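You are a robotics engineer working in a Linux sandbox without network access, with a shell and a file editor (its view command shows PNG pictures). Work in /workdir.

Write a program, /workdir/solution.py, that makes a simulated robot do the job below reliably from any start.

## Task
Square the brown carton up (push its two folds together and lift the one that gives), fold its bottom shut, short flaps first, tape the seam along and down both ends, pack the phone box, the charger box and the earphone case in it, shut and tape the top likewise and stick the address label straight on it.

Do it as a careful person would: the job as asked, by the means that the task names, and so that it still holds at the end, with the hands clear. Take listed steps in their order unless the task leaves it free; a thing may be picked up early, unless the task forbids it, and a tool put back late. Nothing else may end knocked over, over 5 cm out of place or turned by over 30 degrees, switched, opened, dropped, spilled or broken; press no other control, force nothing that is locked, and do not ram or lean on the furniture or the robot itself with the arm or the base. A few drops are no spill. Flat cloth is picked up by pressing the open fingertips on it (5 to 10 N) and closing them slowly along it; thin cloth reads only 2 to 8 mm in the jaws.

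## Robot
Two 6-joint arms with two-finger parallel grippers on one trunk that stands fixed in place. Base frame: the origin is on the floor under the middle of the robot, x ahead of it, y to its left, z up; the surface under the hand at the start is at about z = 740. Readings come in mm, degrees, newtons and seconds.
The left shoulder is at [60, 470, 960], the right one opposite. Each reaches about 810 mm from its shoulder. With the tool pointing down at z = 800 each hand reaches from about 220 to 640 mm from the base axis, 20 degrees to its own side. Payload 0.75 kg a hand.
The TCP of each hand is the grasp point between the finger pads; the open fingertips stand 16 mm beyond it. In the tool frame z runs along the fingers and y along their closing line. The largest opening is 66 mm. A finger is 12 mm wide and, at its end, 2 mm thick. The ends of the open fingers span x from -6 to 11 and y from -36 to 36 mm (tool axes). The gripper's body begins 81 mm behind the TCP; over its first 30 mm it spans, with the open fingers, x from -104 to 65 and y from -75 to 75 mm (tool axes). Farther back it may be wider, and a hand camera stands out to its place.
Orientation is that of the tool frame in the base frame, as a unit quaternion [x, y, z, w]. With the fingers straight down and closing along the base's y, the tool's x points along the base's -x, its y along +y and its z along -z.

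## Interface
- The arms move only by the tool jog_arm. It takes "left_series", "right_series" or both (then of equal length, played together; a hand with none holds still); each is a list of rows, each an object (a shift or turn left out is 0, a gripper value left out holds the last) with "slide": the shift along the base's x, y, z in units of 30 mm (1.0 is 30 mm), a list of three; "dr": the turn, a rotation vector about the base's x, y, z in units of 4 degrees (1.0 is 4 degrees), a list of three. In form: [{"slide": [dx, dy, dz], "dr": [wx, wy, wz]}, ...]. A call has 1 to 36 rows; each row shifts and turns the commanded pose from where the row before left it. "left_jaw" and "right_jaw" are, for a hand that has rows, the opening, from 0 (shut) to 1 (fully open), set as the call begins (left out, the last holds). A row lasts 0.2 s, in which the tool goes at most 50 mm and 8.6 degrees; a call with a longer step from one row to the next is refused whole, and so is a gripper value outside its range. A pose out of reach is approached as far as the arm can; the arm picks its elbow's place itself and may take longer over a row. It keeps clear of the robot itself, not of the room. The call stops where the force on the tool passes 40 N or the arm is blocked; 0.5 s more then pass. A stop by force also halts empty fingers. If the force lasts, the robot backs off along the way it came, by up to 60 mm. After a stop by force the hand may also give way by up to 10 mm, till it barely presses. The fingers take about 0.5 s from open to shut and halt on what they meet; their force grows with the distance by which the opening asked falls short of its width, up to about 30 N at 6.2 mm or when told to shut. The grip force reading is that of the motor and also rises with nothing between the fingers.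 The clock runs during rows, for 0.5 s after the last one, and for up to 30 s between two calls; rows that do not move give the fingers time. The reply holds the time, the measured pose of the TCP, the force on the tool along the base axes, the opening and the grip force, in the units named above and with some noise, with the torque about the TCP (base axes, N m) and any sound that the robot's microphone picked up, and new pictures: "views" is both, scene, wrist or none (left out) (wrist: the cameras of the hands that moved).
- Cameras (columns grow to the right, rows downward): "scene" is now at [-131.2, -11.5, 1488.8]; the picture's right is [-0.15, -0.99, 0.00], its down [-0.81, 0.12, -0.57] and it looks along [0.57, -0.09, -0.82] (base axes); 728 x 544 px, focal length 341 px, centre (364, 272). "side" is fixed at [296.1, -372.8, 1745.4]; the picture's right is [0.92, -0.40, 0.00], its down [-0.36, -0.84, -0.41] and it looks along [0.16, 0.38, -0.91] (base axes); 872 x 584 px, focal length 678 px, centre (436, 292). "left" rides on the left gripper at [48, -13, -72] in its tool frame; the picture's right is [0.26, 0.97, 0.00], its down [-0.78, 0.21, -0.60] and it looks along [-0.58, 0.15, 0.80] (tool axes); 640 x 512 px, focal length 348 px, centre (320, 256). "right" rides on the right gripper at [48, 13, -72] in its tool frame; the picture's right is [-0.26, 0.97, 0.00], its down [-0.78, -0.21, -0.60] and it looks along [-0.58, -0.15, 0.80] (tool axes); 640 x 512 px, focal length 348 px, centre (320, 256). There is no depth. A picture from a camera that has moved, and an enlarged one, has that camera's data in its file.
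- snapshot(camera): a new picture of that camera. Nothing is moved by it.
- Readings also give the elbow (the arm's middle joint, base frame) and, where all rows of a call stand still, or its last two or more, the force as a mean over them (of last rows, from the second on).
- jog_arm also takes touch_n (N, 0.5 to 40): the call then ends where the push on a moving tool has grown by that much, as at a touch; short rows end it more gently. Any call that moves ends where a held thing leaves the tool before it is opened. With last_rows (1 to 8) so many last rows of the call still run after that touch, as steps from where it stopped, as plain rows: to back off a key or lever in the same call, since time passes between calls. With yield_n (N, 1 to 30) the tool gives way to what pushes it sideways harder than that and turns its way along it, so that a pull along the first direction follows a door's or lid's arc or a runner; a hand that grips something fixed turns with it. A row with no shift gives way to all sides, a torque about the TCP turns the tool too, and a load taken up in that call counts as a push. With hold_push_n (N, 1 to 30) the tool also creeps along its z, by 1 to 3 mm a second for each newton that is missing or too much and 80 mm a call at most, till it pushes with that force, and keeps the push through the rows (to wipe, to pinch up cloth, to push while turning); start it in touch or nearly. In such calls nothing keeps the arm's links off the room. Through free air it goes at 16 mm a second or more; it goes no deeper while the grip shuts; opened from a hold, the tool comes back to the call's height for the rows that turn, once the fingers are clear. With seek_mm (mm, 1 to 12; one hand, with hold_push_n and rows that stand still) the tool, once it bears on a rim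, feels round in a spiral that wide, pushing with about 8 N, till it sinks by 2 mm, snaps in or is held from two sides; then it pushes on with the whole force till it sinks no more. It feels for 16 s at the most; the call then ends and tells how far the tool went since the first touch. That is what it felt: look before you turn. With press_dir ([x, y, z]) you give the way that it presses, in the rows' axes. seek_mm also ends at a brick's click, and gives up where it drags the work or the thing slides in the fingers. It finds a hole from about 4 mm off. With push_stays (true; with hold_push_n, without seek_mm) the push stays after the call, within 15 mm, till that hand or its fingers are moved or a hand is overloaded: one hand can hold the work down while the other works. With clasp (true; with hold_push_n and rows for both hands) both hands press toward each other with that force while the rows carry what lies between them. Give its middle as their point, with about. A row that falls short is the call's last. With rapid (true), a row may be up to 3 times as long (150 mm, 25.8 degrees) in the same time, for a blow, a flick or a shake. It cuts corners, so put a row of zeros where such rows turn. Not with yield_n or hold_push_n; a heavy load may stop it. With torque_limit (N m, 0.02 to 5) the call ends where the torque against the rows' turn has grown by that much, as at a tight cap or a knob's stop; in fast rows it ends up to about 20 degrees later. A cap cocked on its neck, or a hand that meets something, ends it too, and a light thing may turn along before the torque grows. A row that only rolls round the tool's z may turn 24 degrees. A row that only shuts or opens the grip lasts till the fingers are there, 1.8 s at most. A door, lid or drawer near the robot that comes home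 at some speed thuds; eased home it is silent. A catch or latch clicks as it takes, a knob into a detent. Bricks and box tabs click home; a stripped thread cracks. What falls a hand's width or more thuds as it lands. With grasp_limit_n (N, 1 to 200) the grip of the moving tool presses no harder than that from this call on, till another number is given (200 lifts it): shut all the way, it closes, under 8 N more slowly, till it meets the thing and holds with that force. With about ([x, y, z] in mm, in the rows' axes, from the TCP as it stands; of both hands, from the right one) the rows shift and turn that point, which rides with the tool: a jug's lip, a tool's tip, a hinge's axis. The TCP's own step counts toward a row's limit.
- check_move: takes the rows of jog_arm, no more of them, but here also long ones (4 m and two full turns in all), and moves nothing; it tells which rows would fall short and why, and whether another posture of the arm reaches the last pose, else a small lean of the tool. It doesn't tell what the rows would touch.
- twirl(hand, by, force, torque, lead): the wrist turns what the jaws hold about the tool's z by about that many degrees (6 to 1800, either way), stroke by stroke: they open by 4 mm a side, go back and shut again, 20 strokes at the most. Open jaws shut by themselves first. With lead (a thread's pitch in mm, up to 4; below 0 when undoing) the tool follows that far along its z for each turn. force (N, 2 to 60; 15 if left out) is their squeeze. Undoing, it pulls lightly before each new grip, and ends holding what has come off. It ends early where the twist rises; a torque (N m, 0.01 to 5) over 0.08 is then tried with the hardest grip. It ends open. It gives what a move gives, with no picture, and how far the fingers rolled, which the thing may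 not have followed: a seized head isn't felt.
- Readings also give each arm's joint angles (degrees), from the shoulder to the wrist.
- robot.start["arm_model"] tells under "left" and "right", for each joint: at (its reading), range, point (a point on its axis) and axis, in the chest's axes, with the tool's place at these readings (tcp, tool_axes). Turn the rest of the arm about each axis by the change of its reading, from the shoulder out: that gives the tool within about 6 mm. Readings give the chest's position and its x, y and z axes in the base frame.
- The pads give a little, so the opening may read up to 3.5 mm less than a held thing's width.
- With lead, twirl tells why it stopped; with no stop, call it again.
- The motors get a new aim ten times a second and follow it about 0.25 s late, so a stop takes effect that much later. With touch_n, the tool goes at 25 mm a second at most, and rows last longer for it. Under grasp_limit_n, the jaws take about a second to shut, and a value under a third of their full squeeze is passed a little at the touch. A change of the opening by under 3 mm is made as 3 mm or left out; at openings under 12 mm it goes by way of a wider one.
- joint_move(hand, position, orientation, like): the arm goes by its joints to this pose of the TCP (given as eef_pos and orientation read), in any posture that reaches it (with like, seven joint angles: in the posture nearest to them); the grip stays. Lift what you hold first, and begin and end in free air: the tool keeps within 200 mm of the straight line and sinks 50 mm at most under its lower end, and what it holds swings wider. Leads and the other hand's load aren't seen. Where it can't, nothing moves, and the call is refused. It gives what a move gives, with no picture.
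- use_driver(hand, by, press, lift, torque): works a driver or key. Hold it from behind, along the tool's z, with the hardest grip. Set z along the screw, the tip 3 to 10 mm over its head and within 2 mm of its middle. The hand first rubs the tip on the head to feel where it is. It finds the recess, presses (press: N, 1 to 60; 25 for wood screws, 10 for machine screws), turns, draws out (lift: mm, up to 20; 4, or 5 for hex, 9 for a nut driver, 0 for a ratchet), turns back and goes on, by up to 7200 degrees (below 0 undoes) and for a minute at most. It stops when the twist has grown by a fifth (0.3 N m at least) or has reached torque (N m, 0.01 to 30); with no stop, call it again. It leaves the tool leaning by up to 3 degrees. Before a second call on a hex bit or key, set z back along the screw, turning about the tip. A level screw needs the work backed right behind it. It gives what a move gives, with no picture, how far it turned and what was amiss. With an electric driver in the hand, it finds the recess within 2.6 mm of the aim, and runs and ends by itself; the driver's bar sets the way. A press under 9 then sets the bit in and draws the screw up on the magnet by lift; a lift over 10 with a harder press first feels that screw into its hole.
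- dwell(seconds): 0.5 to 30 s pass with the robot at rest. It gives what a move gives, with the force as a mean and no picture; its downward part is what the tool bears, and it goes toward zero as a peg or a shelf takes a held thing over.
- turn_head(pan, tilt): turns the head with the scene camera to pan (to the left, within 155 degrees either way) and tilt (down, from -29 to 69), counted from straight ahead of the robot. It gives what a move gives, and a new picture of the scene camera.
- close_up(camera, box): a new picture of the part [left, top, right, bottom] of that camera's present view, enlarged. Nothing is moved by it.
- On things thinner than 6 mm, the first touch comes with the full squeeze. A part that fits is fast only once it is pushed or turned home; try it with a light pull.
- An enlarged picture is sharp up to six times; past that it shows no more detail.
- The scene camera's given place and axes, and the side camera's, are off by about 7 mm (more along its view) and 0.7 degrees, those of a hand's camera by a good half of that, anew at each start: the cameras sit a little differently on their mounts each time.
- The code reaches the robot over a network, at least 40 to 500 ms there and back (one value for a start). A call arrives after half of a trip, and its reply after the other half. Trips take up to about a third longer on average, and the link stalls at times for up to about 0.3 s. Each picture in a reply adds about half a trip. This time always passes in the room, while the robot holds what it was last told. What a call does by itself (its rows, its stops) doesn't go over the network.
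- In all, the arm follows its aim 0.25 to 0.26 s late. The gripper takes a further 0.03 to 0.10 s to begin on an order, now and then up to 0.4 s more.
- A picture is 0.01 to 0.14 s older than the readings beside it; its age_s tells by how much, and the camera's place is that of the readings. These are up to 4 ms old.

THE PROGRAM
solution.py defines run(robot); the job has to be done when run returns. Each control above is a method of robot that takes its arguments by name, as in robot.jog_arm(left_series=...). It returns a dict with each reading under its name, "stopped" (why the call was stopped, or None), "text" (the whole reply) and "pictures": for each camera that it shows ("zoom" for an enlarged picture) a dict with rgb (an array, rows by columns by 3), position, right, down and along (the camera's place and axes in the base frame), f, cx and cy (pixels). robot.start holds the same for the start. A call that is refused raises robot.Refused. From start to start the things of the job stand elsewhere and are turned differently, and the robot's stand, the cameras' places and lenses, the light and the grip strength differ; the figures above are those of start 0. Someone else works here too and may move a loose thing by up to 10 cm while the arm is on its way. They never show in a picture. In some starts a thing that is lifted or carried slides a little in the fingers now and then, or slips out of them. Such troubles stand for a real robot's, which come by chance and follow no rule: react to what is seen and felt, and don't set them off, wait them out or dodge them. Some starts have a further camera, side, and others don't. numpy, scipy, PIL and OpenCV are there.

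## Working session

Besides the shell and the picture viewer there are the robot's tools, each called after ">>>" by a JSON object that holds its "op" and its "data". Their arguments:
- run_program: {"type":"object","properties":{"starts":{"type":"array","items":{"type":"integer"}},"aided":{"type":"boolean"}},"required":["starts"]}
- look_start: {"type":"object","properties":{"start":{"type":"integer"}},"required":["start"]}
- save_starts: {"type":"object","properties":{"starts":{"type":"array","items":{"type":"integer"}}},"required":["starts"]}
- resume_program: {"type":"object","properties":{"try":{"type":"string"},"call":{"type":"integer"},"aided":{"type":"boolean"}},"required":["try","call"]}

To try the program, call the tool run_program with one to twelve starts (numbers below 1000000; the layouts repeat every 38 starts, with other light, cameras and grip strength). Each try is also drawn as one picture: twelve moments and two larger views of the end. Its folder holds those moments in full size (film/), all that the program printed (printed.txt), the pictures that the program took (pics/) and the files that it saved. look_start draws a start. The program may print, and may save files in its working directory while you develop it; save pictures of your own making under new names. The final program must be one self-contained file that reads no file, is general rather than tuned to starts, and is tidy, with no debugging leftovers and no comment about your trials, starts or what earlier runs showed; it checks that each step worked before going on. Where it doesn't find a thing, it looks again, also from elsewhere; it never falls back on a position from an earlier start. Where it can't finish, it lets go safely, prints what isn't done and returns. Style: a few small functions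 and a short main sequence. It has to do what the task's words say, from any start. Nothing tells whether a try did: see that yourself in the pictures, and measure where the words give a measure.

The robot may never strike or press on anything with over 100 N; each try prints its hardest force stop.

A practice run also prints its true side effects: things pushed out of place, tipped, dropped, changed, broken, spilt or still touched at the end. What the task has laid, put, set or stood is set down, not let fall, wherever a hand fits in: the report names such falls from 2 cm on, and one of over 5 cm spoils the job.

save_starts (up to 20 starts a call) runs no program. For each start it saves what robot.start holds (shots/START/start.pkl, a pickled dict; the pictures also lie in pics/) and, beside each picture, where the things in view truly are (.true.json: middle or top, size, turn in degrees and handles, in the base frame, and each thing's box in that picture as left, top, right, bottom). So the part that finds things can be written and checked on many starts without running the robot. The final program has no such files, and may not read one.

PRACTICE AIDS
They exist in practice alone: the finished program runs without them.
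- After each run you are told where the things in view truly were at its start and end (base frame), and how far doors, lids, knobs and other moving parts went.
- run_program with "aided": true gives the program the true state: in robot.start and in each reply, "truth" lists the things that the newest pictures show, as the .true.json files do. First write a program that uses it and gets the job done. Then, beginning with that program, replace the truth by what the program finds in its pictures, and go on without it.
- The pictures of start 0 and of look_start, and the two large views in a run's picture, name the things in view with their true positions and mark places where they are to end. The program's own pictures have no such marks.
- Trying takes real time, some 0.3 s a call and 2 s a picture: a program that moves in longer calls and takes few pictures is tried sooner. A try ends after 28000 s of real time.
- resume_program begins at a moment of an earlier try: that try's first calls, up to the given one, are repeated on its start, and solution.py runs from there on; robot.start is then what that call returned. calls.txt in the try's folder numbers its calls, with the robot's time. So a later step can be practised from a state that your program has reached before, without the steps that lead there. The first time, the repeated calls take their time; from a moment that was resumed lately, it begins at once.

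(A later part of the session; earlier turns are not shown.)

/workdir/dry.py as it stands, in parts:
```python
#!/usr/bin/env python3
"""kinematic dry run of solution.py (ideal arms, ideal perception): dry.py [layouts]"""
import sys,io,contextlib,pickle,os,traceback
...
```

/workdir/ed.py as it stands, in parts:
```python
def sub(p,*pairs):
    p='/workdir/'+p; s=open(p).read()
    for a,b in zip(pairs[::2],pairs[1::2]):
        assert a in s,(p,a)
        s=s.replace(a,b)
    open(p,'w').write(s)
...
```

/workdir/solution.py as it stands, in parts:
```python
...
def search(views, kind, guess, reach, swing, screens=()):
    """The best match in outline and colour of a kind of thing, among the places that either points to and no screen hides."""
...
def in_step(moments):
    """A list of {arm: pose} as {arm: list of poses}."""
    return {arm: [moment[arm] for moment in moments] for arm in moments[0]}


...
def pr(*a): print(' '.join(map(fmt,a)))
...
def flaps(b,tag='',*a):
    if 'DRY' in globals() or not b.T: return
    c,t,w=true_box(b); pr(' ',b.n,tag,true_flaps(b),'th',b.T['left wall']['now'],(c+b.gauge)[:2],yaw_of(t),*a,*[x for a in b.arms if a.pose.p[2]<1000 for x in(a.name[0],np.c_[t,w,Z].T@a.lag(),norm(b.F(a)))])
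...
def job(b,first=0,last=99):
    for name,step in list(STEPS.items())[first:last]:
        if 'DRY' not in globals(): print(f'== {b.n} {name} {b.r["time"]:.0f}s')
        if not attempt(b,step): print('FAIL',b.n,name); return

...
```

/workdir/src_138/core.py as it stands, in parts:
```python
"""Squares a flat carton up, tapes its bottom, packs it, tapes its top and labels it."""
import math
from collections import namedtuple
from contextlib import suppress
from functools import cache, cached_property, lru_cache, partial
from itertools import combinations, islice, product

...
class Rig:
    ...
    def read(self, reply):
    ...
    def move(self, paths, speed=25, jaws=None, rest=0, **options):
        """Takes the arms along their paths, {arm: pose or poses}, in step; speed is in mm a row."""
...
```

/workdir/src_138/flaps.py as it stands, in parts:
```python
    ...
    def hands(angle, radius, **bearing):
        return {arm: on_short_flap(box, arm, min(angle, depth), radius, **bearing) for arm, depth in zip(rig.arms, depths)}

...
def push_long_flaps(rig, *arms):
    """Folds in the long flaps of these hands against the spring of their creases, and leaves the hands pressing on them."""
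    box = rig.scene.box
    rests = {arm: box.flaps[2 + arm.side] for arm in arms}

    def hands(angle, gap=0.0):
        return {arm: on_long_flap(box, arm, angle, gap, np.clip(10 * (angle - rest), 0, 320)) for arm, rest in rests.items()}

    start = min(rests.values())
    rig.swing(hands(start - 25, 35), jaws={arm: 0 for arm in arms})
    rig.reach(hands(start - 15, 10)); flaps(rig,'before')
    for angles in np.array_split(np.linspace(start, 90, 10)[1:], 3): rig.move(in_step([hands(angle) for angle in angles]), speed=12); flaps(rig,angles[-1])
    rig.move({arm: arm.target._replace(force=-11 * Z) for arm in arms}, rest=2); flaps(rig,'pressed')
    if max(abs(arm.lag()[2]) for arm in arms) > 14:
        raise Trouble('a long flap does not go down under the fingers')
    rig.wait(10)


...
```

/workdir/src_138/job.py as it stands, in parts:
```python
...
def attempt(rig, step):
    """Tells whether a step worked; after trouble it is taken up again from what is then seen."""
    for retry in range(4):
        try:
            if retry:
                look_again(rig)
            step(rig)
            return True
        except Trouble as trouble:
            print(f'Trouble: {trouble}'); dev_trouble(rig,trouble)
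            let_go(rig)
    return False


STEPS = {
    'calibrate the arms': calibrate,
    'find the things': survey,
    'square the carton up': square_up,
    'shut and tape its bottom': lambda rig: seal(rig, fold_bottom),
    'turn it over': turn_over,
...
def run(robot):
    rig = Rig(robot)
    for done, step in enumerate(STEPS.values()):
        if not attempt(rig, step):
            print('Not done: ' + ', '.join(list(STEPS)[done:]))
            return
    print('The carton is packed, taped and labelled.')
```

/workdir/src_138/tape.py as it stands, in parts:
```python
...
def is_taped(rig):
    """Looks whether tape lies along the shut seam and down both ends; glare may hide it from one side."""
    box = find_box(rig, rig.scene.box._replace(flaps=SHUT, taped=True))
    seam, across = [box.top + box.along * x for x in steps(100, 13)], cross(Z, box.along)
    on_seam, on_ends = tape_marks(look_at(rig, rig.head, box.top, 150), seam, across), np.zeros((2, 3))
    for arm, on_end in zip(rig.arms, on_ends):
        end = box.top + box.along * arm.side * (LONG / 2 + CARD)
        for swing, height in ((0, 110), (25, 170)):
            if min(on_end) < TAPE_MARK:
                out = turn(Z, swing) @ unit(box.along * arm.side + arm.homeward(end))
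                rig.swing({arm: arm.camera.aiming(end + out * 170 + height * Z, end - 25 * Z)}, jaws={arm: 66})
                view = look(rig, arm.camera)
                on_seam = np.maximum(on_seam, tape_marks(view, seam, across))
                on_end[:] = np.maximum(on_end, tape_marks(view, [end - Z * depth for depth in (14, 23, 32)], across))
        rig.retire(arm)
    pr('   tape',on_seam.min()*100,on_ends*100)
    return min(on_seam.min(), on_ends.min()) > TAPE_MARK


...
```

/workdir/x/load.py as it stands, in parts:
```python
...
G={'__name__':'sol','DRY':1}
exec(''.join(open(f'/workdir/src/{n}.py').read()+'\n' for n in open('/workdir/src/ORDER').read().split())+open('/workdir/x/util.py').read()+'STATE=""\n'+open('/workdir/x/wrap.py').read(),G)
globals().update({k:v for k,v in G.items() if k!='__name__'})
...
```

```bash
cd /workdir && cat src/find.py
```

```text
# ---------------------------------------------------------------- finding things by their edges

# Points on the edges of something, the ways these edges run, and the blocks (middle, axes, half sizes) that can hide them.
# A model makes such a shape from some values, the first of them x, y and yaw, and from the place of the eye.
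Shape = namedtuple('Shape', 'points ways blocks')
# A model's values, and how well its edges then agree with the pictures.
Match = namedtuple('Match', 'values score')


@cache
def block_edges(size, spacing):
    points, ways = [], []
    for axis, length in enumerate(size):
        count = round(length / spacing)
        for corner in {(a * size[axis - 2] / 2, b * size[axis - 1] / 2) for a in (-1, 1) for b in (-1, 1)}:
            points += [np.roll((length * ((i + 0.5) / count - 0.5), *corner), axis) for i in range(count)]
            ways += count * [np.eye(3)[axis]]
    return np.array(points), np.array(ways)


def block(middle, size, axes=np.eye(3), spacing=8):
    points, ways = block_edges(size, spacing)
    return Shape(middle + points @ axes.T, ways @ axes.T, [(middle, axes, np.divide(size, 2))])


def ring(middle, radius, count):
    return Shape(middle + compass(count) * radius, np.cross(Z, compass(count)), [])


def drum(middle, radius, width, eye, count):
    """The near face of a cylinder about z, the half of its far rim that shows, and its sides."""
    near, facing = Z * math.copysign(width / 2, eye[2] - middle[2]), turn(Z, yaw_of(eye - middle) - 90)
    rim = compass(count)[:count // 2] @ facing.T
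    sides = [middle + facing[:, 0] * radius * side + near * part for side in (-1, 1) for part in np.linspace(-0.8, 0.8, 6)]
    return joined(ring(middle + near, radius, count), Shape(middle - near + rim * radius, np.cross(Z, rim), []), Shape(sides, 12 * [Z], []))


def pebble(middle, size, eye):
    """The outline of a block with well rounded edges."""
    reach = compass(90) @ frame(middle - eye, x=vec(1, 0.1, 0)).T * np.divide(size, 2)
    rim = np.cbrt(reach) / (np.abs(reach) ** (4 / 3)).sum(1, keepdims=True) ** 0.25 * np.divide(size, 2)
    run = np.cumsum(np.linalg.norm(rim - np.roll(rim, 1, axis=0), axis=1))
    points = np.array([np.interp(np.linspace(0, run[-1], 41), run, column, period=run[-1]) for column in rim.T]).T
    return Shape(middle + (points[1:] + points[:-1]) / 2, np.diff(points, axis=0), [])


def joined(*shapes):
    return Shape(np.vstack([shape.points for shape in shapes]), np.vstack([shape.ways for shape in shapes]),
                 [solid for shape in shapes for solid in shape.blocks])


def placed(shape, p, R):
    return Shape(p + shape.points @ R.T, shape.ways @ R.T, [(p + R @ middle, R @ axes, half) for middle, axes, half in shape.blocks])


def on_table(make):
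    """The model of a thing that stands on the table; make gives its shape from the eye's place and the further values."""
    def model(values, eye):
        p, R = vec(*values[:2], TABLE), turn(Z, values[2])
        return placed(make((eye - p) @ R, *values[3:]), p, R)
    return model


def in_sight(view, shape):
    """Which points of a shape none of its own blocks hides."""
    clear = np.ones(len(shape.points), bool)
    for middle, axes, half in shape.blocks:
        starts, ends = (shape.points - middle) @ axes, (view.p - middle) @ axes
        crossings = (np.multiply.outer((-1, 1), np.maximum(half - 0.3, 0))[:, None] - starts) / (ends - starts + 1e-9)
        enter, leave = crossings.min(0).max(1), crossings.max(0).min(1)
        clear &= (leave <= np.maximum(enter, 0)) | (enter > 1)
    return np.flatnonzero(clear)


def agreement(views, model, values, tolerance, shifts=ZERO[None], most=1000):
    """How well the edges of a model, moved by each of the shifts, lie on those in the views."""
    total, count = 0.0, 0
    for view in views:
        shape = model(values, view.p)
        chosen = in_sight(view, shape)
        chosen = chosen[::1 + len(chosen) // most]
        near = view.nearness(tolerance * view.f / 100 / math.ceil(norm(shape.points.mean(0) - view.p) / 100))
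        points = shape.points[chosen] + shifts[:, None]
        total += view.sample(near, *view.trace(points, shape.ways[chosen])).sum(1)
        count += 0.3 * len(chosen) + 0.7 * view.shows(points).sum(1)
    return total / count


def scan(views, model, guess, reach, swing, step, keep=1):
    """The best few places, within reach in x and y and swing in yaw of a guess, on a grid with this step in mm."""
    shifts = np.array([(x, y, 0) for x in steps(reach[0], step) for y in steps(reach[1], step)])
    radius = np.linalg.norm(model(guess, views[0].p).points[:, :2] - guess[:2], axis=1).max()
    moves = [np.pad(vec(0, 0, yaw), (0, len(guess) - 3)) for yaw in steps(swing, math.degrees(1.3 * step / radius))]
    scores = np.array([agreement(views, model, guess + move, step, shifts, 100 if len(shifts) > 200 else 300) for move in moves])
    best = []
    for _ in range(keep):
        i, j = np.unravel_index(scores.argmax(), scores.shape)
        best.append(guess + moves[i] + np.pad(shifts[j], (0, len(guess) - 3)))
        scores[max(0, i - 2):i + 3, np.linalg.norm(shifts - shifts[j], axis=1) < 2.5 * step] = -1
    return best


def evidence(view, shape):
    """How much of a shape's edges a view bears out, less how much it does not; edges that coincide there count once."""
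    chosen = np.intersect1d(in_sight(view, shape), np.flatnonzero(view.shows(shape.points)))
    scale = view.f / norm(shape.points.mean(0) - view.p)
    pixels, ways = map(np.float32, view.trace(shape.points[chosen], shape.ways[chosen]))
    along, across = (axes @ pixels.T - (axes * pixels).sum(1)[:, None] for axes in (ways, ways[:, ::-1] * np.float32((1, -1))))
    overlap = np.exp(-np.minimum((along ** 2 / 64 + across ** 2 / 16) / scale ** 2 + 4 - 4 * (ways @ ways.T) ** 2, 20)).sum(1)
    return ((view.sample(view.nearness(4 * scale), pixels, ways) - 0.27) / overlap).sum()


def tune(views, model, values, index, options):
    """The values with one of them changed to the option that suits the views best; in doubt, it stays about as it is."""
    def merit(option):
        return sum(evidence(view, model(option, view.p)) for view in views) + 2 * math.exp(-((option - values)[index] / 14) ** 2)

    return max((np.where(np.arange(len(values)) == index, option, values) for option in options), key=merit)


def steps(reach, step):
    return np.linspace(-reach, reach, 2 * math.ceil(reach / step) + 1)


def refine(views, model, values, spread, reaches=(4, 2.5, 1.5)):
    """Draws the edges of a model onto the nearest clear ones, within these reaches in mm."""
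    for reach in reaches:
        pulls = []
        for view in views:
            shape = model(values, view.p)
            chosen = in_sight(view, shape)
            scale = view.f / norm(shape.points.mean(0) - view.p)
            pixels, ways = view.trace(shape.points[chosen], shape.ways[chosen])
            normals, offsets = ways[:, ::-1] * (-1, 1), steps(max(2, 1.5 * reach * scale), 0.5)
            clarity = view.sample(view.nearness(1), pixels + normals * offsets[:, None, None], ways)
            nearest = (clarity * np.exp(-(offsets[:, None] / offsets[-1]) ** 2)).argmax(0)
            weights = np.maximum(clarity[nearest, np.arange(len(chosen))], 0) * min(1, 1 / scale)
            pulls.append((view, chosen, pixels + normals * offsets[nearest, None], normals * weights[:, None]))

        def residuals(values):
            return np.concatenate([((view.pixels(model(values, view.p).points[chosen]) - goals) * normals).sum(1)
                                   for view, chosen, goals, normals in pulls])

        values = fit(residuals, values, spread, (reach / 2, reach / 4))[0]
    return Match(values, np.mean([agreement(views, model, values, tolerance) for tolerance in (2, 5)]))


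def locate(views, model, guesses, reach, swing, step=6, keep=2, spread=vec(10, 10, 5)):
    """The best match of a model within reach and swing of some guesses."""
    found = [values for guess in guesses for values in scan(views, model, guess, reach, swing, step, keep)]
    found = [scan(views, model, values, (step, step), min(swing, 5), 3)[0] for values in found]
    return max((refine(views, model, values, spread) for values in found), key=lambda match: match.score)


def plan_of(view, tint, x, y, height=0.0):
    """A weighted sum of log red, green and blue, on a level grid."""
    points = np.dstack(np.meshgrid(x, y, [TABLE + height], indexing='ij'))
    shade = np.log(view.rgb + np.float32(12)) @ np.float32(tint)
    return cv2.remap(shade, np.float32(view.pixels(points)), None, cv2.INTER_LINEAR, None, cv2.BORDER_REPLICATE)


def contrasts(view, kind, middle, reach):
    """The places within reach of a middle, and by how much the colour of this kind of thing stands out at each."""
    x, y = (middle[i] + steps(reach[i] + 60, 4) for i in (0, 1))
    plan = plan_of(view, kind.tint, x, y, kind.height)
    contrast = cv2.GaussianBlur(plan, (0, 0), kind.radius / 8) - cv2.GaussianBlur(plan, (0, 0), kind.radius / 3)
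    return np.dstack(np.meshgrid(x, y, indexing='ij'))[12:-12, 12:-12], contrast[12:-12, 12:-12]


def exposed(view, shape, screens):
    """Whether these blocks leave nearly all of a shape open to a view."""
    return len(in_sight(view, shape._replace(blocks=screens))) > 0.85 * len(shape.points)


def search(views, kind, guess, reach, swing, screens=()):
    """The best match in outline and colour of a kind of thing, among the places that either points to and no screen hides."""
    def match_near(place):
        values, score = locate(views, kind.model, [vec(*place[:2], guess[2])], (45, 45), swing, 5)
        colours = [contrasts(view, kind, values, (8, 8))[1].max() for view in views if exposed(view, kind.model(values, view.p), screens)]
        return Match(values, score * np.clip(max(colours, default=0) / 0.12, 0, 1))

    places, contrast = contrasts(views[0], kind, guess, reach)
    peaks = contrast >= cv2.dilate(contrast, np.ones((15, 15)))
    places = [*places[peaks][np.argsort(-contrast[peaks])[:3]], *scan(views, kind.model, guess, reach, swing, 8, 3)]
    return max(map(match_near, places), key=lambda match: match.score)


# ---------------------------------------------------------------- what the things look like

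LONG, SHORT, WALL, FLAP, CARD = 220.0, 150.0, 96.0, 76.0, 3.3      # inner sizes of the carton, and its thickness
SIZES = {'phone box': (140, 58, 34), 'charger box': (75, 50, 34), 'earphone case': (58, 46, 24), 'label': (114, 76, 75)}
# The gun's frame: the origin in the roller, x from the handle to the roller, y to the blade's side.
GUN_HANDLE, GUN_HUB, GUN_HEIGHT = vec(-235, 32.6, 0), vec(-105.2, 59.7, 0), 29.0
UPRIGHT, SHUT = (0, 0, 0, 0), (90, 90, 90, 90)


def tube(skew, upper=UPRIGHT, lower=UPRIGHT):
    """The carton about its middle, skew degrees off square, with its flaps folded in by these angles from side x on."""
    a, b, parts = X * LONG / 2, level(90 + skew) * SHORT / 2, []
    for side, (middle, half) in enumerate(((a, b), (b, -a), (-a, -b), (-b, a))):
        along, outward, length, hinge = unit(half), cross(unit(half), Z), (SHORT, LONG)[side % 2], WALL / 2 - (3.7, 0)[side % 2]
        middle = middle + outward * CARD / 2
        parts.append(block(middle, (length, CARD, 2 * hinge), np.c_[along, outward, Z], 10))
        for up, angle in ((Z, upper[side]), (-Z, lower[side])):
            way = up * cos(angle) - outward * sin(angle)
            parts.append(block(middle + up * hinge + way * FLAP / 2, (length - 5, CARD, FLAP), np.c_[along, cross(way, along), way], 10))
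    return joined(*parts)


@lru_cache
def lying_tube(opening):
    """The carton on a long wall, its left fold toward x, with the middle of its upper wall over the origin."""
    return placed(tube(90 - opening), vec(SHORT / 2 * cos(opening), 0, CARD + SHORT / 2 * sin(opening)), np.c_[X, Z, -Y])


def gun_shape(eye):
    face = ring(GUN_HUB + 24 * Z, 38, 36) if eye[2] > 0 else block(vec(-100, 43, -27), (160, 58, 0), spacing=12)
    return joined(drum(GUN_HUB, 54, 48, eye, 48), face, drum(ZERO, 12, 52, eye, 16), block(GUN_HANDLE + 5 * X, (125, 22, 26), spacing=6))


def lying_gun(point, x, y, yaw, upturned=0):
    """The pose of the gun on the table, with this point of it at x, y."""
    R = turn(Z, yaw) @ (turn(X, 180) @ turn(Y, 4) if upturned > 0.5 else np.eye(3))
    return Pose(vec(x, y, TABLE + GUN_HEIGHT) - at_height(R @ point, (R @ GUN_HUB)[2]), R)


def gun_at(pose, eye):
    return placed(gun_shape((eye - pose.p) @ pose.R), pose.p, pose.R)


# A model, and the thing's most telling patch: weights of log red, green and blue that mark it, its height and its radius.
Kind = namedtuple('Kind', 'model tint height radius')
KINDS = {
    'phone box': Kind(on_table(lambda eye: block(17 * Z, SIZES['phone box'], spacing=6)), (-0.2, 0.4, 0.6), 28, 45),
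    'charger box': Kind(on_table(lambda eye: block(17 * Z, SIZES['charger box'], spacing=4)), (1, -0.5, -0.3), 12, 28),
    'earphone case': Kind(on_table(lambda eye: pebble(12 * Z, (59, 46.5, 26), eye)), (-0.7, 1, -0.3), 14, 24),
    'label': Kind(on_table(lambda eye: block(75 * Z, (114, 76, 0), spacing=5)), (0.3, 0.3, 0.4), 75, 38),
    'tape gun': Kind(lambda values, eye: gun_at(lying_gun(GUN_HUB, *values), eye), (-1, 0, 1), 54, 30),
}
HANDLE = Kind(on_table(lambda eye: block(25 * Z, (125, 22, 26), spacing=5)), (-1, 0, 1), 30, 16)
LYING = on_table(lambda eye, opening=2: lying_tube(opening))
BOTTOM_UP = on_table(lambda eye, skew, *flaps: placed(tube(skew, flaps), Z * (FLAP + WALL / 2), np.eye(3)))
TOP_UP = on_table(lambda eye, skew, *flaps: placed(tube(skew, flaps, SHUT), Z * (CARD / 2 + WALL / 2), np.eye(3)))


def bare_wood(view):
    """Where the bare table ends: in x at its front and at the placard, in y at the mat and on the right."""
    def steepest_rise(x, y, percentile, span):
        """Along x or y, whichever runs in steps of 4 mm, the place where the red of the wood sets in most sharply."""
        plan = plan_of(view, (1, 0, -1), x, y)
        places, plan = (x, plan) if abs(x[1] - x[0]) == 4 else (y, plan.T)
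        redness = np.percentile(plan, percentile, axis=1)
        return (places[span:] + places[:-span])[(redness[span:] - redness[:-span]).argmax()] / 2

    front = steepest_rise(np.arange(200, 400, 4), np.arange(-400, 150, 8), 35, 1) + 12
    return (front, steepest_rise(np.arange(860, 560, -4), np.arange(-340, -100, 8), 20, 6),
            steepest_rise(front + np.arange(20, 260, 6), np.arange(334, 126, -4), 50, 5),
            steepest_rise(front + np.arange(10, 480, 6), np.arange(-820, -560, 4), 65, 2))
```

```bash
cd /workdir && for f in runs/1{21,22,23,24,25,27,34,35,36,39}_start*/log.txt; do s=$(grep -E "confirm.*False|^STOP|^RETRY|TEXT.*thud" $f | cut -c1-75 | head -5 | tr '\n' '|'); [ -n "$s" ] && echo "$(echo $f | cut -d/ -f2) $s"; done 2>/dev/null | cut -c1-330; ls -d runs/1{21,22,23,24,25,27,34,35,36,39}_start* 2>/dev/null | wc -l
```

```text
121_start35 82 confirm char l False [42 -75 0] 7|
121_start8 STOP 142 stopped in row 4 (right hand): the force on the tool passed its li|
125_start28 TEXT 243 heard: thud|STOP 243 stopped in row 27 (right hand): the held thing left the tool; the |RETRY 243 stopped in row 27 (right hand): the held thing left the tool move|RETRY 272 the tape gun is nowhere to be seen make_sure:950 < find:958 < _fi|RETRY 302 the tape gun is nowhere to be seen make_sure:950 < find:958
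125_start35 RETRY 534 the charger box is nowhere to be seen make_sure:950 < find:958 < |RETRY 546 the charger box is nowhere to be seen make_sure:950 < find:958 < |RETRY 558 the charger box is nowhere to be seen make_sure:950 < find:958 < |
125_start4 385 confirm earp l False [-48 -37 -1] 6|
125_start8 64 confirm char l False [-57 35 -2] 8|RETRY 201 the flat carton does not slide line_flat_up:1162 < square_up:1169|RETRY 271 the flat carton does not slide line_flat_up:1162 < square_up:1169|
127_start1 RETRY 249 the right hand cannot reach [ 405. -479.  848.] solve:207 < route|RETRY 280 the right hand cannot reach [ 406. -479.  848.] solve:207 < route|RETRY 311 the right hand cannot reach [ 405. -479.  848.] solve:207 < route|RETRY 339 the right hand cannot reach [ 406. -479.  848.] solve:207 < route|
127_start12 STOP 504 stopped in row 8 (left hand): the force on the tool passed its lim|RETRY 504 stopped in row 8 (left hand): the force on the tool passed i move|RETRY 537 the left hand cannot reach [390. -98. 849.] solve:207 < move:327 |RETRY 557 the left hand cannot reach [ 328. -133.  919.] solve:207 < route:|RETRY 576 the 
127_start19 STOP 466 stopped in row 6 (right hand): the force on the tool passed its li|RETRY 466 stopped in row 6 (right hand): the force on the tool passed  move|RETRY 479 the carton is nowhere to be seen make_sure:982 < find_box:1069 < |RETRY 490 the carton is nowhere to be seen make_sure:982 < find_box:1069 < |RETRY 501 the 
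127_start3 STOP 76 stopped in row 4 (left hand): the held thing left the tool; the com|403 confirm tape r False [-23 8 -2] 12|STOP 498 stopped in row 8 (right hand): the held thing left the tool; the c|RETRY 498 something slipped out of a hand move:329 < take_gun:1740 < tape_s|STOP 515 stopped in row 8 (right hand): the arm was 
127_start35 STOP 390 stopped in row 4 (left hand): the held thing left the tool; the co|
134_start1 STOP 97 stopped in row 4 (left hand): the held thing left the tool; the com|RETRY 652 the tape gun is not in the hand sight_gun:1932 < tape_seam:2026 <|
134_start12 412 confirm earp l False [0 100 -2] 3|RETRY 420 the earphone case is out of reach pack_good:1494|
134_start3 437 confirm earp l False [60 39 3] 5|
134_start34 STOP 377 stopped in row 1 (left hand): the force on the tool passed its lim|RETRY 377 stopped in row 1 (left hand): the force on the tool passed i sett|RETRY 390 the carton is nowhere to be seen make_sure:992 < find_box:1083 < |RETRY 401 the carton is nowhere to be seen make_sure:992 < find_box:1083 < |RETRY 412 the 
134_start36 63 confirm phon l False [-26 -46 0] 7|
134_start7 RETRY 519 the tape gun is not in the hand sight_gun:1932 < tape_seam:2026 <|
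135_start11 389 confirm earp l False [1 -12 85] 17|415 confirm earp l False [2 -13 86] 18|425 confirm earp l False [1 -13 87] 18|436 confirm earp l False [1 -13 84] 18|RETRY 439 the earphone case cannot be picked up pack_good:1501|
135_start13 327 confirm phon r False [86 -131 82] 20|338 confirm phon r False [82 -130 82] 17|349 confirm phon r False [110 -134 83] 11|360 confirm phon r False [138 -136 83] 22|RETRY 397 the phone box cannot be picked up pack_good:1501|
135_start14 STOP 389 stopped in row 4 (left hand): the held thing left the tool; the co|
135_start34 STOP 398 stopped in row 4 (left hand): the held thing left the tool; the co|
135_start6 RETRY 330 the right hand cannot reach [287. -91. 953.] solve:207 < route:33|RETRY 334 the right hand cannot reach [287. -91. 953.] solve:207 < route:33|RETRY 338 the right hand cannot reach [287. -91. 953.] solve:207 < route:33|RETRY 342 the right hand cannot reach [287. -91. 953.] solve:207 < route:33|
136_start16 349 confirm char l False [76 -577 -71] 28|
136_start17 384 confirm char l False [0 -1 0] 58|RETRY 447 the charger box cannot be picked up pack_good:1536|RETRY 523 the charger box cannot be picked up pack_good:1536|RETRY 602 the charger box cannot be picked up pack_good:1536|RETRY 677 the charger box cannot be picked up pack_good:1536|
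139_start27 469 confirm earp l False [0 1 1] 52|
53
```

```bash
cd /workdir && cat > tmp/e.py <<'EOF'
from ed import *
sub('src/flaps.py','''    for angles in np.array_split(np.linspace(start, 90, 10)[1:], 3): rig.move(in_step([hands(angle) for angle in angles]), speed=12); flaps(rig,angles[-1])
''','''    rig.move(in_step([hands(angle) for angle in np.linspace(start, 90, 10)[1:]]), speed=12); flaps(rig,90)
''')
sub('src/tape.py',"""    pr('   tape',on_seam.min()*100,on_ends*100)
""","""    pr('   tape',on_seam.min()*100,on_ends*100)
""")
sub('src/job.py','except Trouble as trouble:','except Exception as trouble:')
sub('src/core.py','''"""Squares a flat carton up, tapes its bottom, packs it, tapes its top and labels it."""''','''"""Squares a flat carton up, tapes its bottom, packs it, tapes its top and labels it.

The arms and cameras are first calibrated against each other from pictures. Things are found by matching their edges in
the pictures, and every step ends with a look at what it did. The main sequence is STEPS and run(), at the end.
Lengths are in mm, angles in degrees and forces in N.
"""''')
EOF
PYTHONPATH=. python3 tmp/e.py
cat > final.py <<'EOF'
#!/usr/bin/env python3
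"""builds the clean solution.py from src/"""
import re,os,ast,sys
os.chdir('/workdir')
s='\n\n'.join(open(f'src/{n}.py').read().rstrip('\n')+'\n' for n in open('src/ORDER').read().split())
s=re.sub(r"; (flaps|gsee|fsee|psee|lsee|hsee|inlook|rig\.show|rig\.zoom|pr|dev_trouble)\(.*$|; 'DRY' in .*$","",s,flags=re.M)
s=re.sub(r"^ *pr\(.*\n","",s,flags=re.M)
s=re.sub(r"\n{4,}","\n\n\n",s)
open(sys.argv[1] if sys.argv[1:] else 'solution.py','w').write(s)
t=ast.parse(s); import builtins,collections
used=collections.Counter(n.id for n in ast.walk(t) if isinstance(n,ast.Name) and isinstance(n.ctx,ast.Load))+collections.Counter(n.attr for n in ast.walk(t) if isinstance(n,ast.Attribute) and isinstance(n.ctx,ast.Load))
made={n.id for n in ast.walk(t) if isinstance(n,ast.Name) and isinstance(n.ctx,ast.Store)}|{n.name for n in ast.walk(t) if isinstance(n,(ast.FunctionDef,ast.ClassDef,ast.ExceptHandler))}|{n.arg for n in ast.walk(t) if isinstance(n,ast.arg)}|{(a.asname or a.name) for n in ast.walk(t) if isinstance(n,(ast.Import,ast.ImportFrom)) for a in n.names}
print('unused',sorted(k for k in made|{n.attr for n in ast.walk(t) if isinstance(n,ast.Attribute) and isinstance(n.ctx,ast.Store)} if k and not used[k]))
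print('undefined',sorted({n.id for n in ast.walk(t) if isinstance(n,ast.Name)}-made-set(dir(builtins))))
for f in ast.walk(t):
    if isinstance(f,ast.FunctionDef):
        L={n.id for n in ast.walk(f) if isinstance(n,ast.Name) and isinstance(n.ctx,ast.Load)}
        u={n.id for n in ast.walk(f) if isinstance(n,ast.Name) and isinstance(n.ctx,ast.Store)}|{a.arg for a in f.args.args}
        if u-L-{'_','self'}: print('local',f.name,u-L-{'_','self'})
L=s.split('\n'); print(len(L),'lines;',sum(len(l)>130 for l in L),'over 130;',[i+1 for i,l in enumerate(L) if re.search(r'\w\); \w',l) and '"""' not in l and '#' not in l])
EOF
chmod +x final.py; ./final.py tmp/final.py; awk 'length>135' tmp/final.py | wc -l;  awk 'length>145 {print FNR": "$0}' tmp/final.py
```

```text
unused ['_', '__init__']
undefined []
local model {'eye'}
2384 lines; 41 over 130; []
25
131: HAND_PARTS = [np.array([(x, y, -85, 16) for x in (-7, 7) for y in (-62, -31, 0, 31, 62)] + [(0, 0, -122, 28), (0, 0, -160, 36), (0, 0, -200, 34)]),
538:             maps = [cv2.GaussianBlur(cv2.dilate(cv2.blur(ridge, (3, 3)) * 3 if reach > 2 else ridge, disc), (0, 0), reach / 2.5) for ridge in self.ridges]
539:             self.blurred[reach] = np.pad([near - cv2.blur(near, (8 * reach + 1,) * 2) for near in maps], ((0, 0), (1, 1), (1, 1))).astype(np.float16)
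1021:         self.box, self.carton = box, Thing(at_height(box.top, TABLE), box.along, (LONG + 8, SHORT + 8 + 2 * spread, box.top[2] - TABLE + rise + 2))
1102:     rig.scene.note_tube(*make_sure(rig, 'carton', tube.corner + 35 * tube.along + 60 * Z, 290, lambda views: match_tube(views, tube, (45, 70), 16)))
1365:     return (grip for grip in options if usable(grip, others) and not any(row_count(pose_for(grip), miss, 8, 6) == 1 for miss in rig.scene.misses))
```

```bash
cd /workdir && awk 'length>130 {print FNR": "$0}' tmp/final.py
```

```text
131: HAND_PARTS = [np.array([(x, y, -85, 16) for x in (-7, 7) for y in (-62, -31, 0, 31, 62)] + [(0, 0, -122, 28), (0, 0, -160, 36), (0, 0, -200, 34)]),
132:               np.array([(54, 0, -82, 22), (25, 0, -95, 14)]), np.array([(-90, -10, -117, 24), (-90, 10, -117, 24), (-45, 0, -112, 24)])]
133: FINGER_BALLS = np.array([(x * (0.35 * back + 1), 0.34 * back, 16 - back, 3 + back / 25) for back in (2, 20, 40, 64) for x in (-1, 0, 1)])
530:         crests = [strength >= cv2.dilate(strength, np.uint8(streak(angle + 90, 1) > 0.1)) for strength, angle in zip(strengths, DIRECTIONS)]
538:             maps = [cv2.GaussianBlur(cv2.dilate(cv2.blur(ridge, (3, 3)) * 3 if reach > 2 else ridge, disc), (0, 0), reach / 2.5) for ridge in self.ridges]
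539:             self.blurred[reach] = np.pad([near - cv2.blur(near, (8 * reach + 1,) * 2) for near in maps], ((0, 0), (1, 1), (1, 1))).astype(np.float16)
598:     agree = cv2.findEssentialMat(pairs[:, :2] / pairs[:, 2:3], pairs[:, 3:5] / pairs[:, 5:], np.eye(3), cv2.RANSAC, 0.999, 0.003)[1]
638:         return miss(p[second] - p[first], np.einsum('nij,nj->ni', R[first], pairs[:, :3]), np.einsum('nij,nj->ni', R[second], pairs[:, 3:]))
727:     return joined(ring(middle + near, radius, count), Shape(middle - near + rim * radius, np.cross(Z, rim), []), Shape(sides, 12 * [Z], []))
745:     return Shape(p + shape.points @ R.T, shape.ways @ R.T, [(p + R @ middle, R @ axes, half) for middle, axes, half in shape.blocks])
871:         colours = [contrasts(view, kind, values, (8, 8))[1].max() for view in views if exposed(view, kind.model(values, view.p), screens)]
898:             parts.append(block(middle + up * hinge + way * FLAP / 2, (length - 5, CARD, FLAP), np.c_[along, cross(way, along), way], 10))
910:     return joined(drum(GUN_HUB, 54, 48, eye, 48), face, drum(ZERO, 12, 52, eye, 16), block(GUN_HANDLE + 5 * X, (125, 22, 26), spacing=6))
956: # how far it is off square, how far its upper flaps are folded in, from the side that the seam points to on, and whether tape holds them.
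987:         return [self.label, Thing(self.label.centre + 26 * self.label.along, self.label.along, (120, 122, 75))] if self.label else []
1021:         self.box, self.carton = box, Thing(at_height(box.top, TABLE), box.along, (LONG + 8, SHORT + 8 + 2 * spread, box.top[2] - TABLE + rise + 2))
1040:     *area, swing = {'label': ((610, 110), (170, 200), 50), 'tape gun': ((520, -500), (170, 170), 50)}.get(name, ((450, 10), (220, 290), 90))
1055:         options = [(vec(x, y, yaw + about, upturned), 36, 8) for about, upturned in product((0, 180), (0, 1))] + [(at_home, 70, 35)]
1056:         return max((locate(views, model, [guess], (reach, reach), swing, 5, 2, vec(10, 10, 5, 0.1)) for guess, reach, swing in options),
1066:     """Looks from a hand at a thing that it is about to take; tells whether it is still there, and notes where it is if that shows."""
1102:     rig.scene.note_tube(*make_sure(rig, 'carton', tube.corner + 35 * tube.along + 60 * Z, 290, lambda views: match_tube(views, tube, (45, 70), 16)))
1106:     """The best match of the standing carton, within reach and swing of where it is expected; the flaps on these sides may stand anyhow."""
1135:         return max(match_flat(views), match_tube(views, Tube(middle - 35 * Y, Y, 2), (130, 150), 45), match_box(views, box, 130, 90, ()),
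1236:         return {arm: shifted(pose, errors[arm], pose.force) for arm, pose in at_folds(rig, corner, along, *state, **offsets).items()}
1364:                for lean in leans for aspect in aspects(good) for arm in rig.arms if aspect.along @ arm.homeward(good.centre) > -0.4)
1365:     return (grip for grip in options if usable(grip, others) and not any(row_count(pose_for(grip), miss, 8, 6) == 1 for miss in rig.scene.misses))
1391:                 arm.hold(arm.pose, GOOD_WEIGHT, [(pose.R.T @ grip.good.along * way * grip.good.size[0] / 3, 25) for way in (-1, 1)])
1452:     return sweep + [Thing(goal, Y, (400, 260)), Thing(goal + 215 * Y, Y, (90, 50)), Thing(work_spot(scene) + 15 * SEAM, SEAM, (290, 190))]
1463:         self.bounds = [Thing(vec(scene.edge - 500, 0, TABLE), X, (1000, 4000)), Thing(vec(0, scene.mat + 520, TABLE), X, (4000, 1000)),
1500:                 trials += [(moves + [(name, source, goal)], {**goods, name: place}) for source, goal, place in self.shifts(name, goods)]
1512:             if any(room.min() < min(room[0] - 1, 5) for room in rooms) or not any(grips_on(self.rig, good._replace(centre=stops[-2]), others)):
1516:                 path = [Pose(stop + good.along * good.size[0] * shift + Z * good.size[2], leaning(home, lean, x=home)) for stop in stops]
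1666:     rig.move(in_step([creasing(angle, moment=min(3.2 * (angle - 40), 200)) for angle in (65, 90, 115, 135, max(depths))]), speed=12)
1780:     rig.reach({arm: [round_long_flap(moved_to(box, spot, part), arm, angle, 44, flip) for part in np.linspace(0.1, 1, 10)]}, speed=12)
1807:         rig.move({arm: [round_long_flap(goal, arm, angle) for angle in np.linspace(box.flaps[2 + arm.side], -62, 6)] for arm in rig.arms},
1842:     """The first of some paths that the right hand can come in to and follow, clear of the wall and others; None if there is none."""
1854:     return first_clear(rig, ([on_handle(raised_gun(gun, angle), min(lean + angle, GUN_LEAN), roll=roll) for angle in range(0, 71, 10)]
1900:     return [lying_gun(GUN_GRIP, *(here + (there + 70 * Y - here) * part)[:2], yaw_of(gun.R[:, 0]) + twist * turned, gun.R[2, 2] < 0)
1975:     goals = [lying_gun(GUN_HANDLE, handle[0] - back, handle[1] + 30, yaw_of(home.R[:, 0]) + twist) for back in (0, 60) for twist in (0, 20, 40)]
2021:     return max((refine(views, model, guess.values, vec(2, 5, 2, 6, 4, 4)) for guess in guesses[:4]), key=lambda match: match.score)
2201:                           R @ frame(-unit(corner) * arm.side * cos(pitch) - Z * sin(pitch), x=Z), -R @ unit(corner) * arm.side * force)
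```

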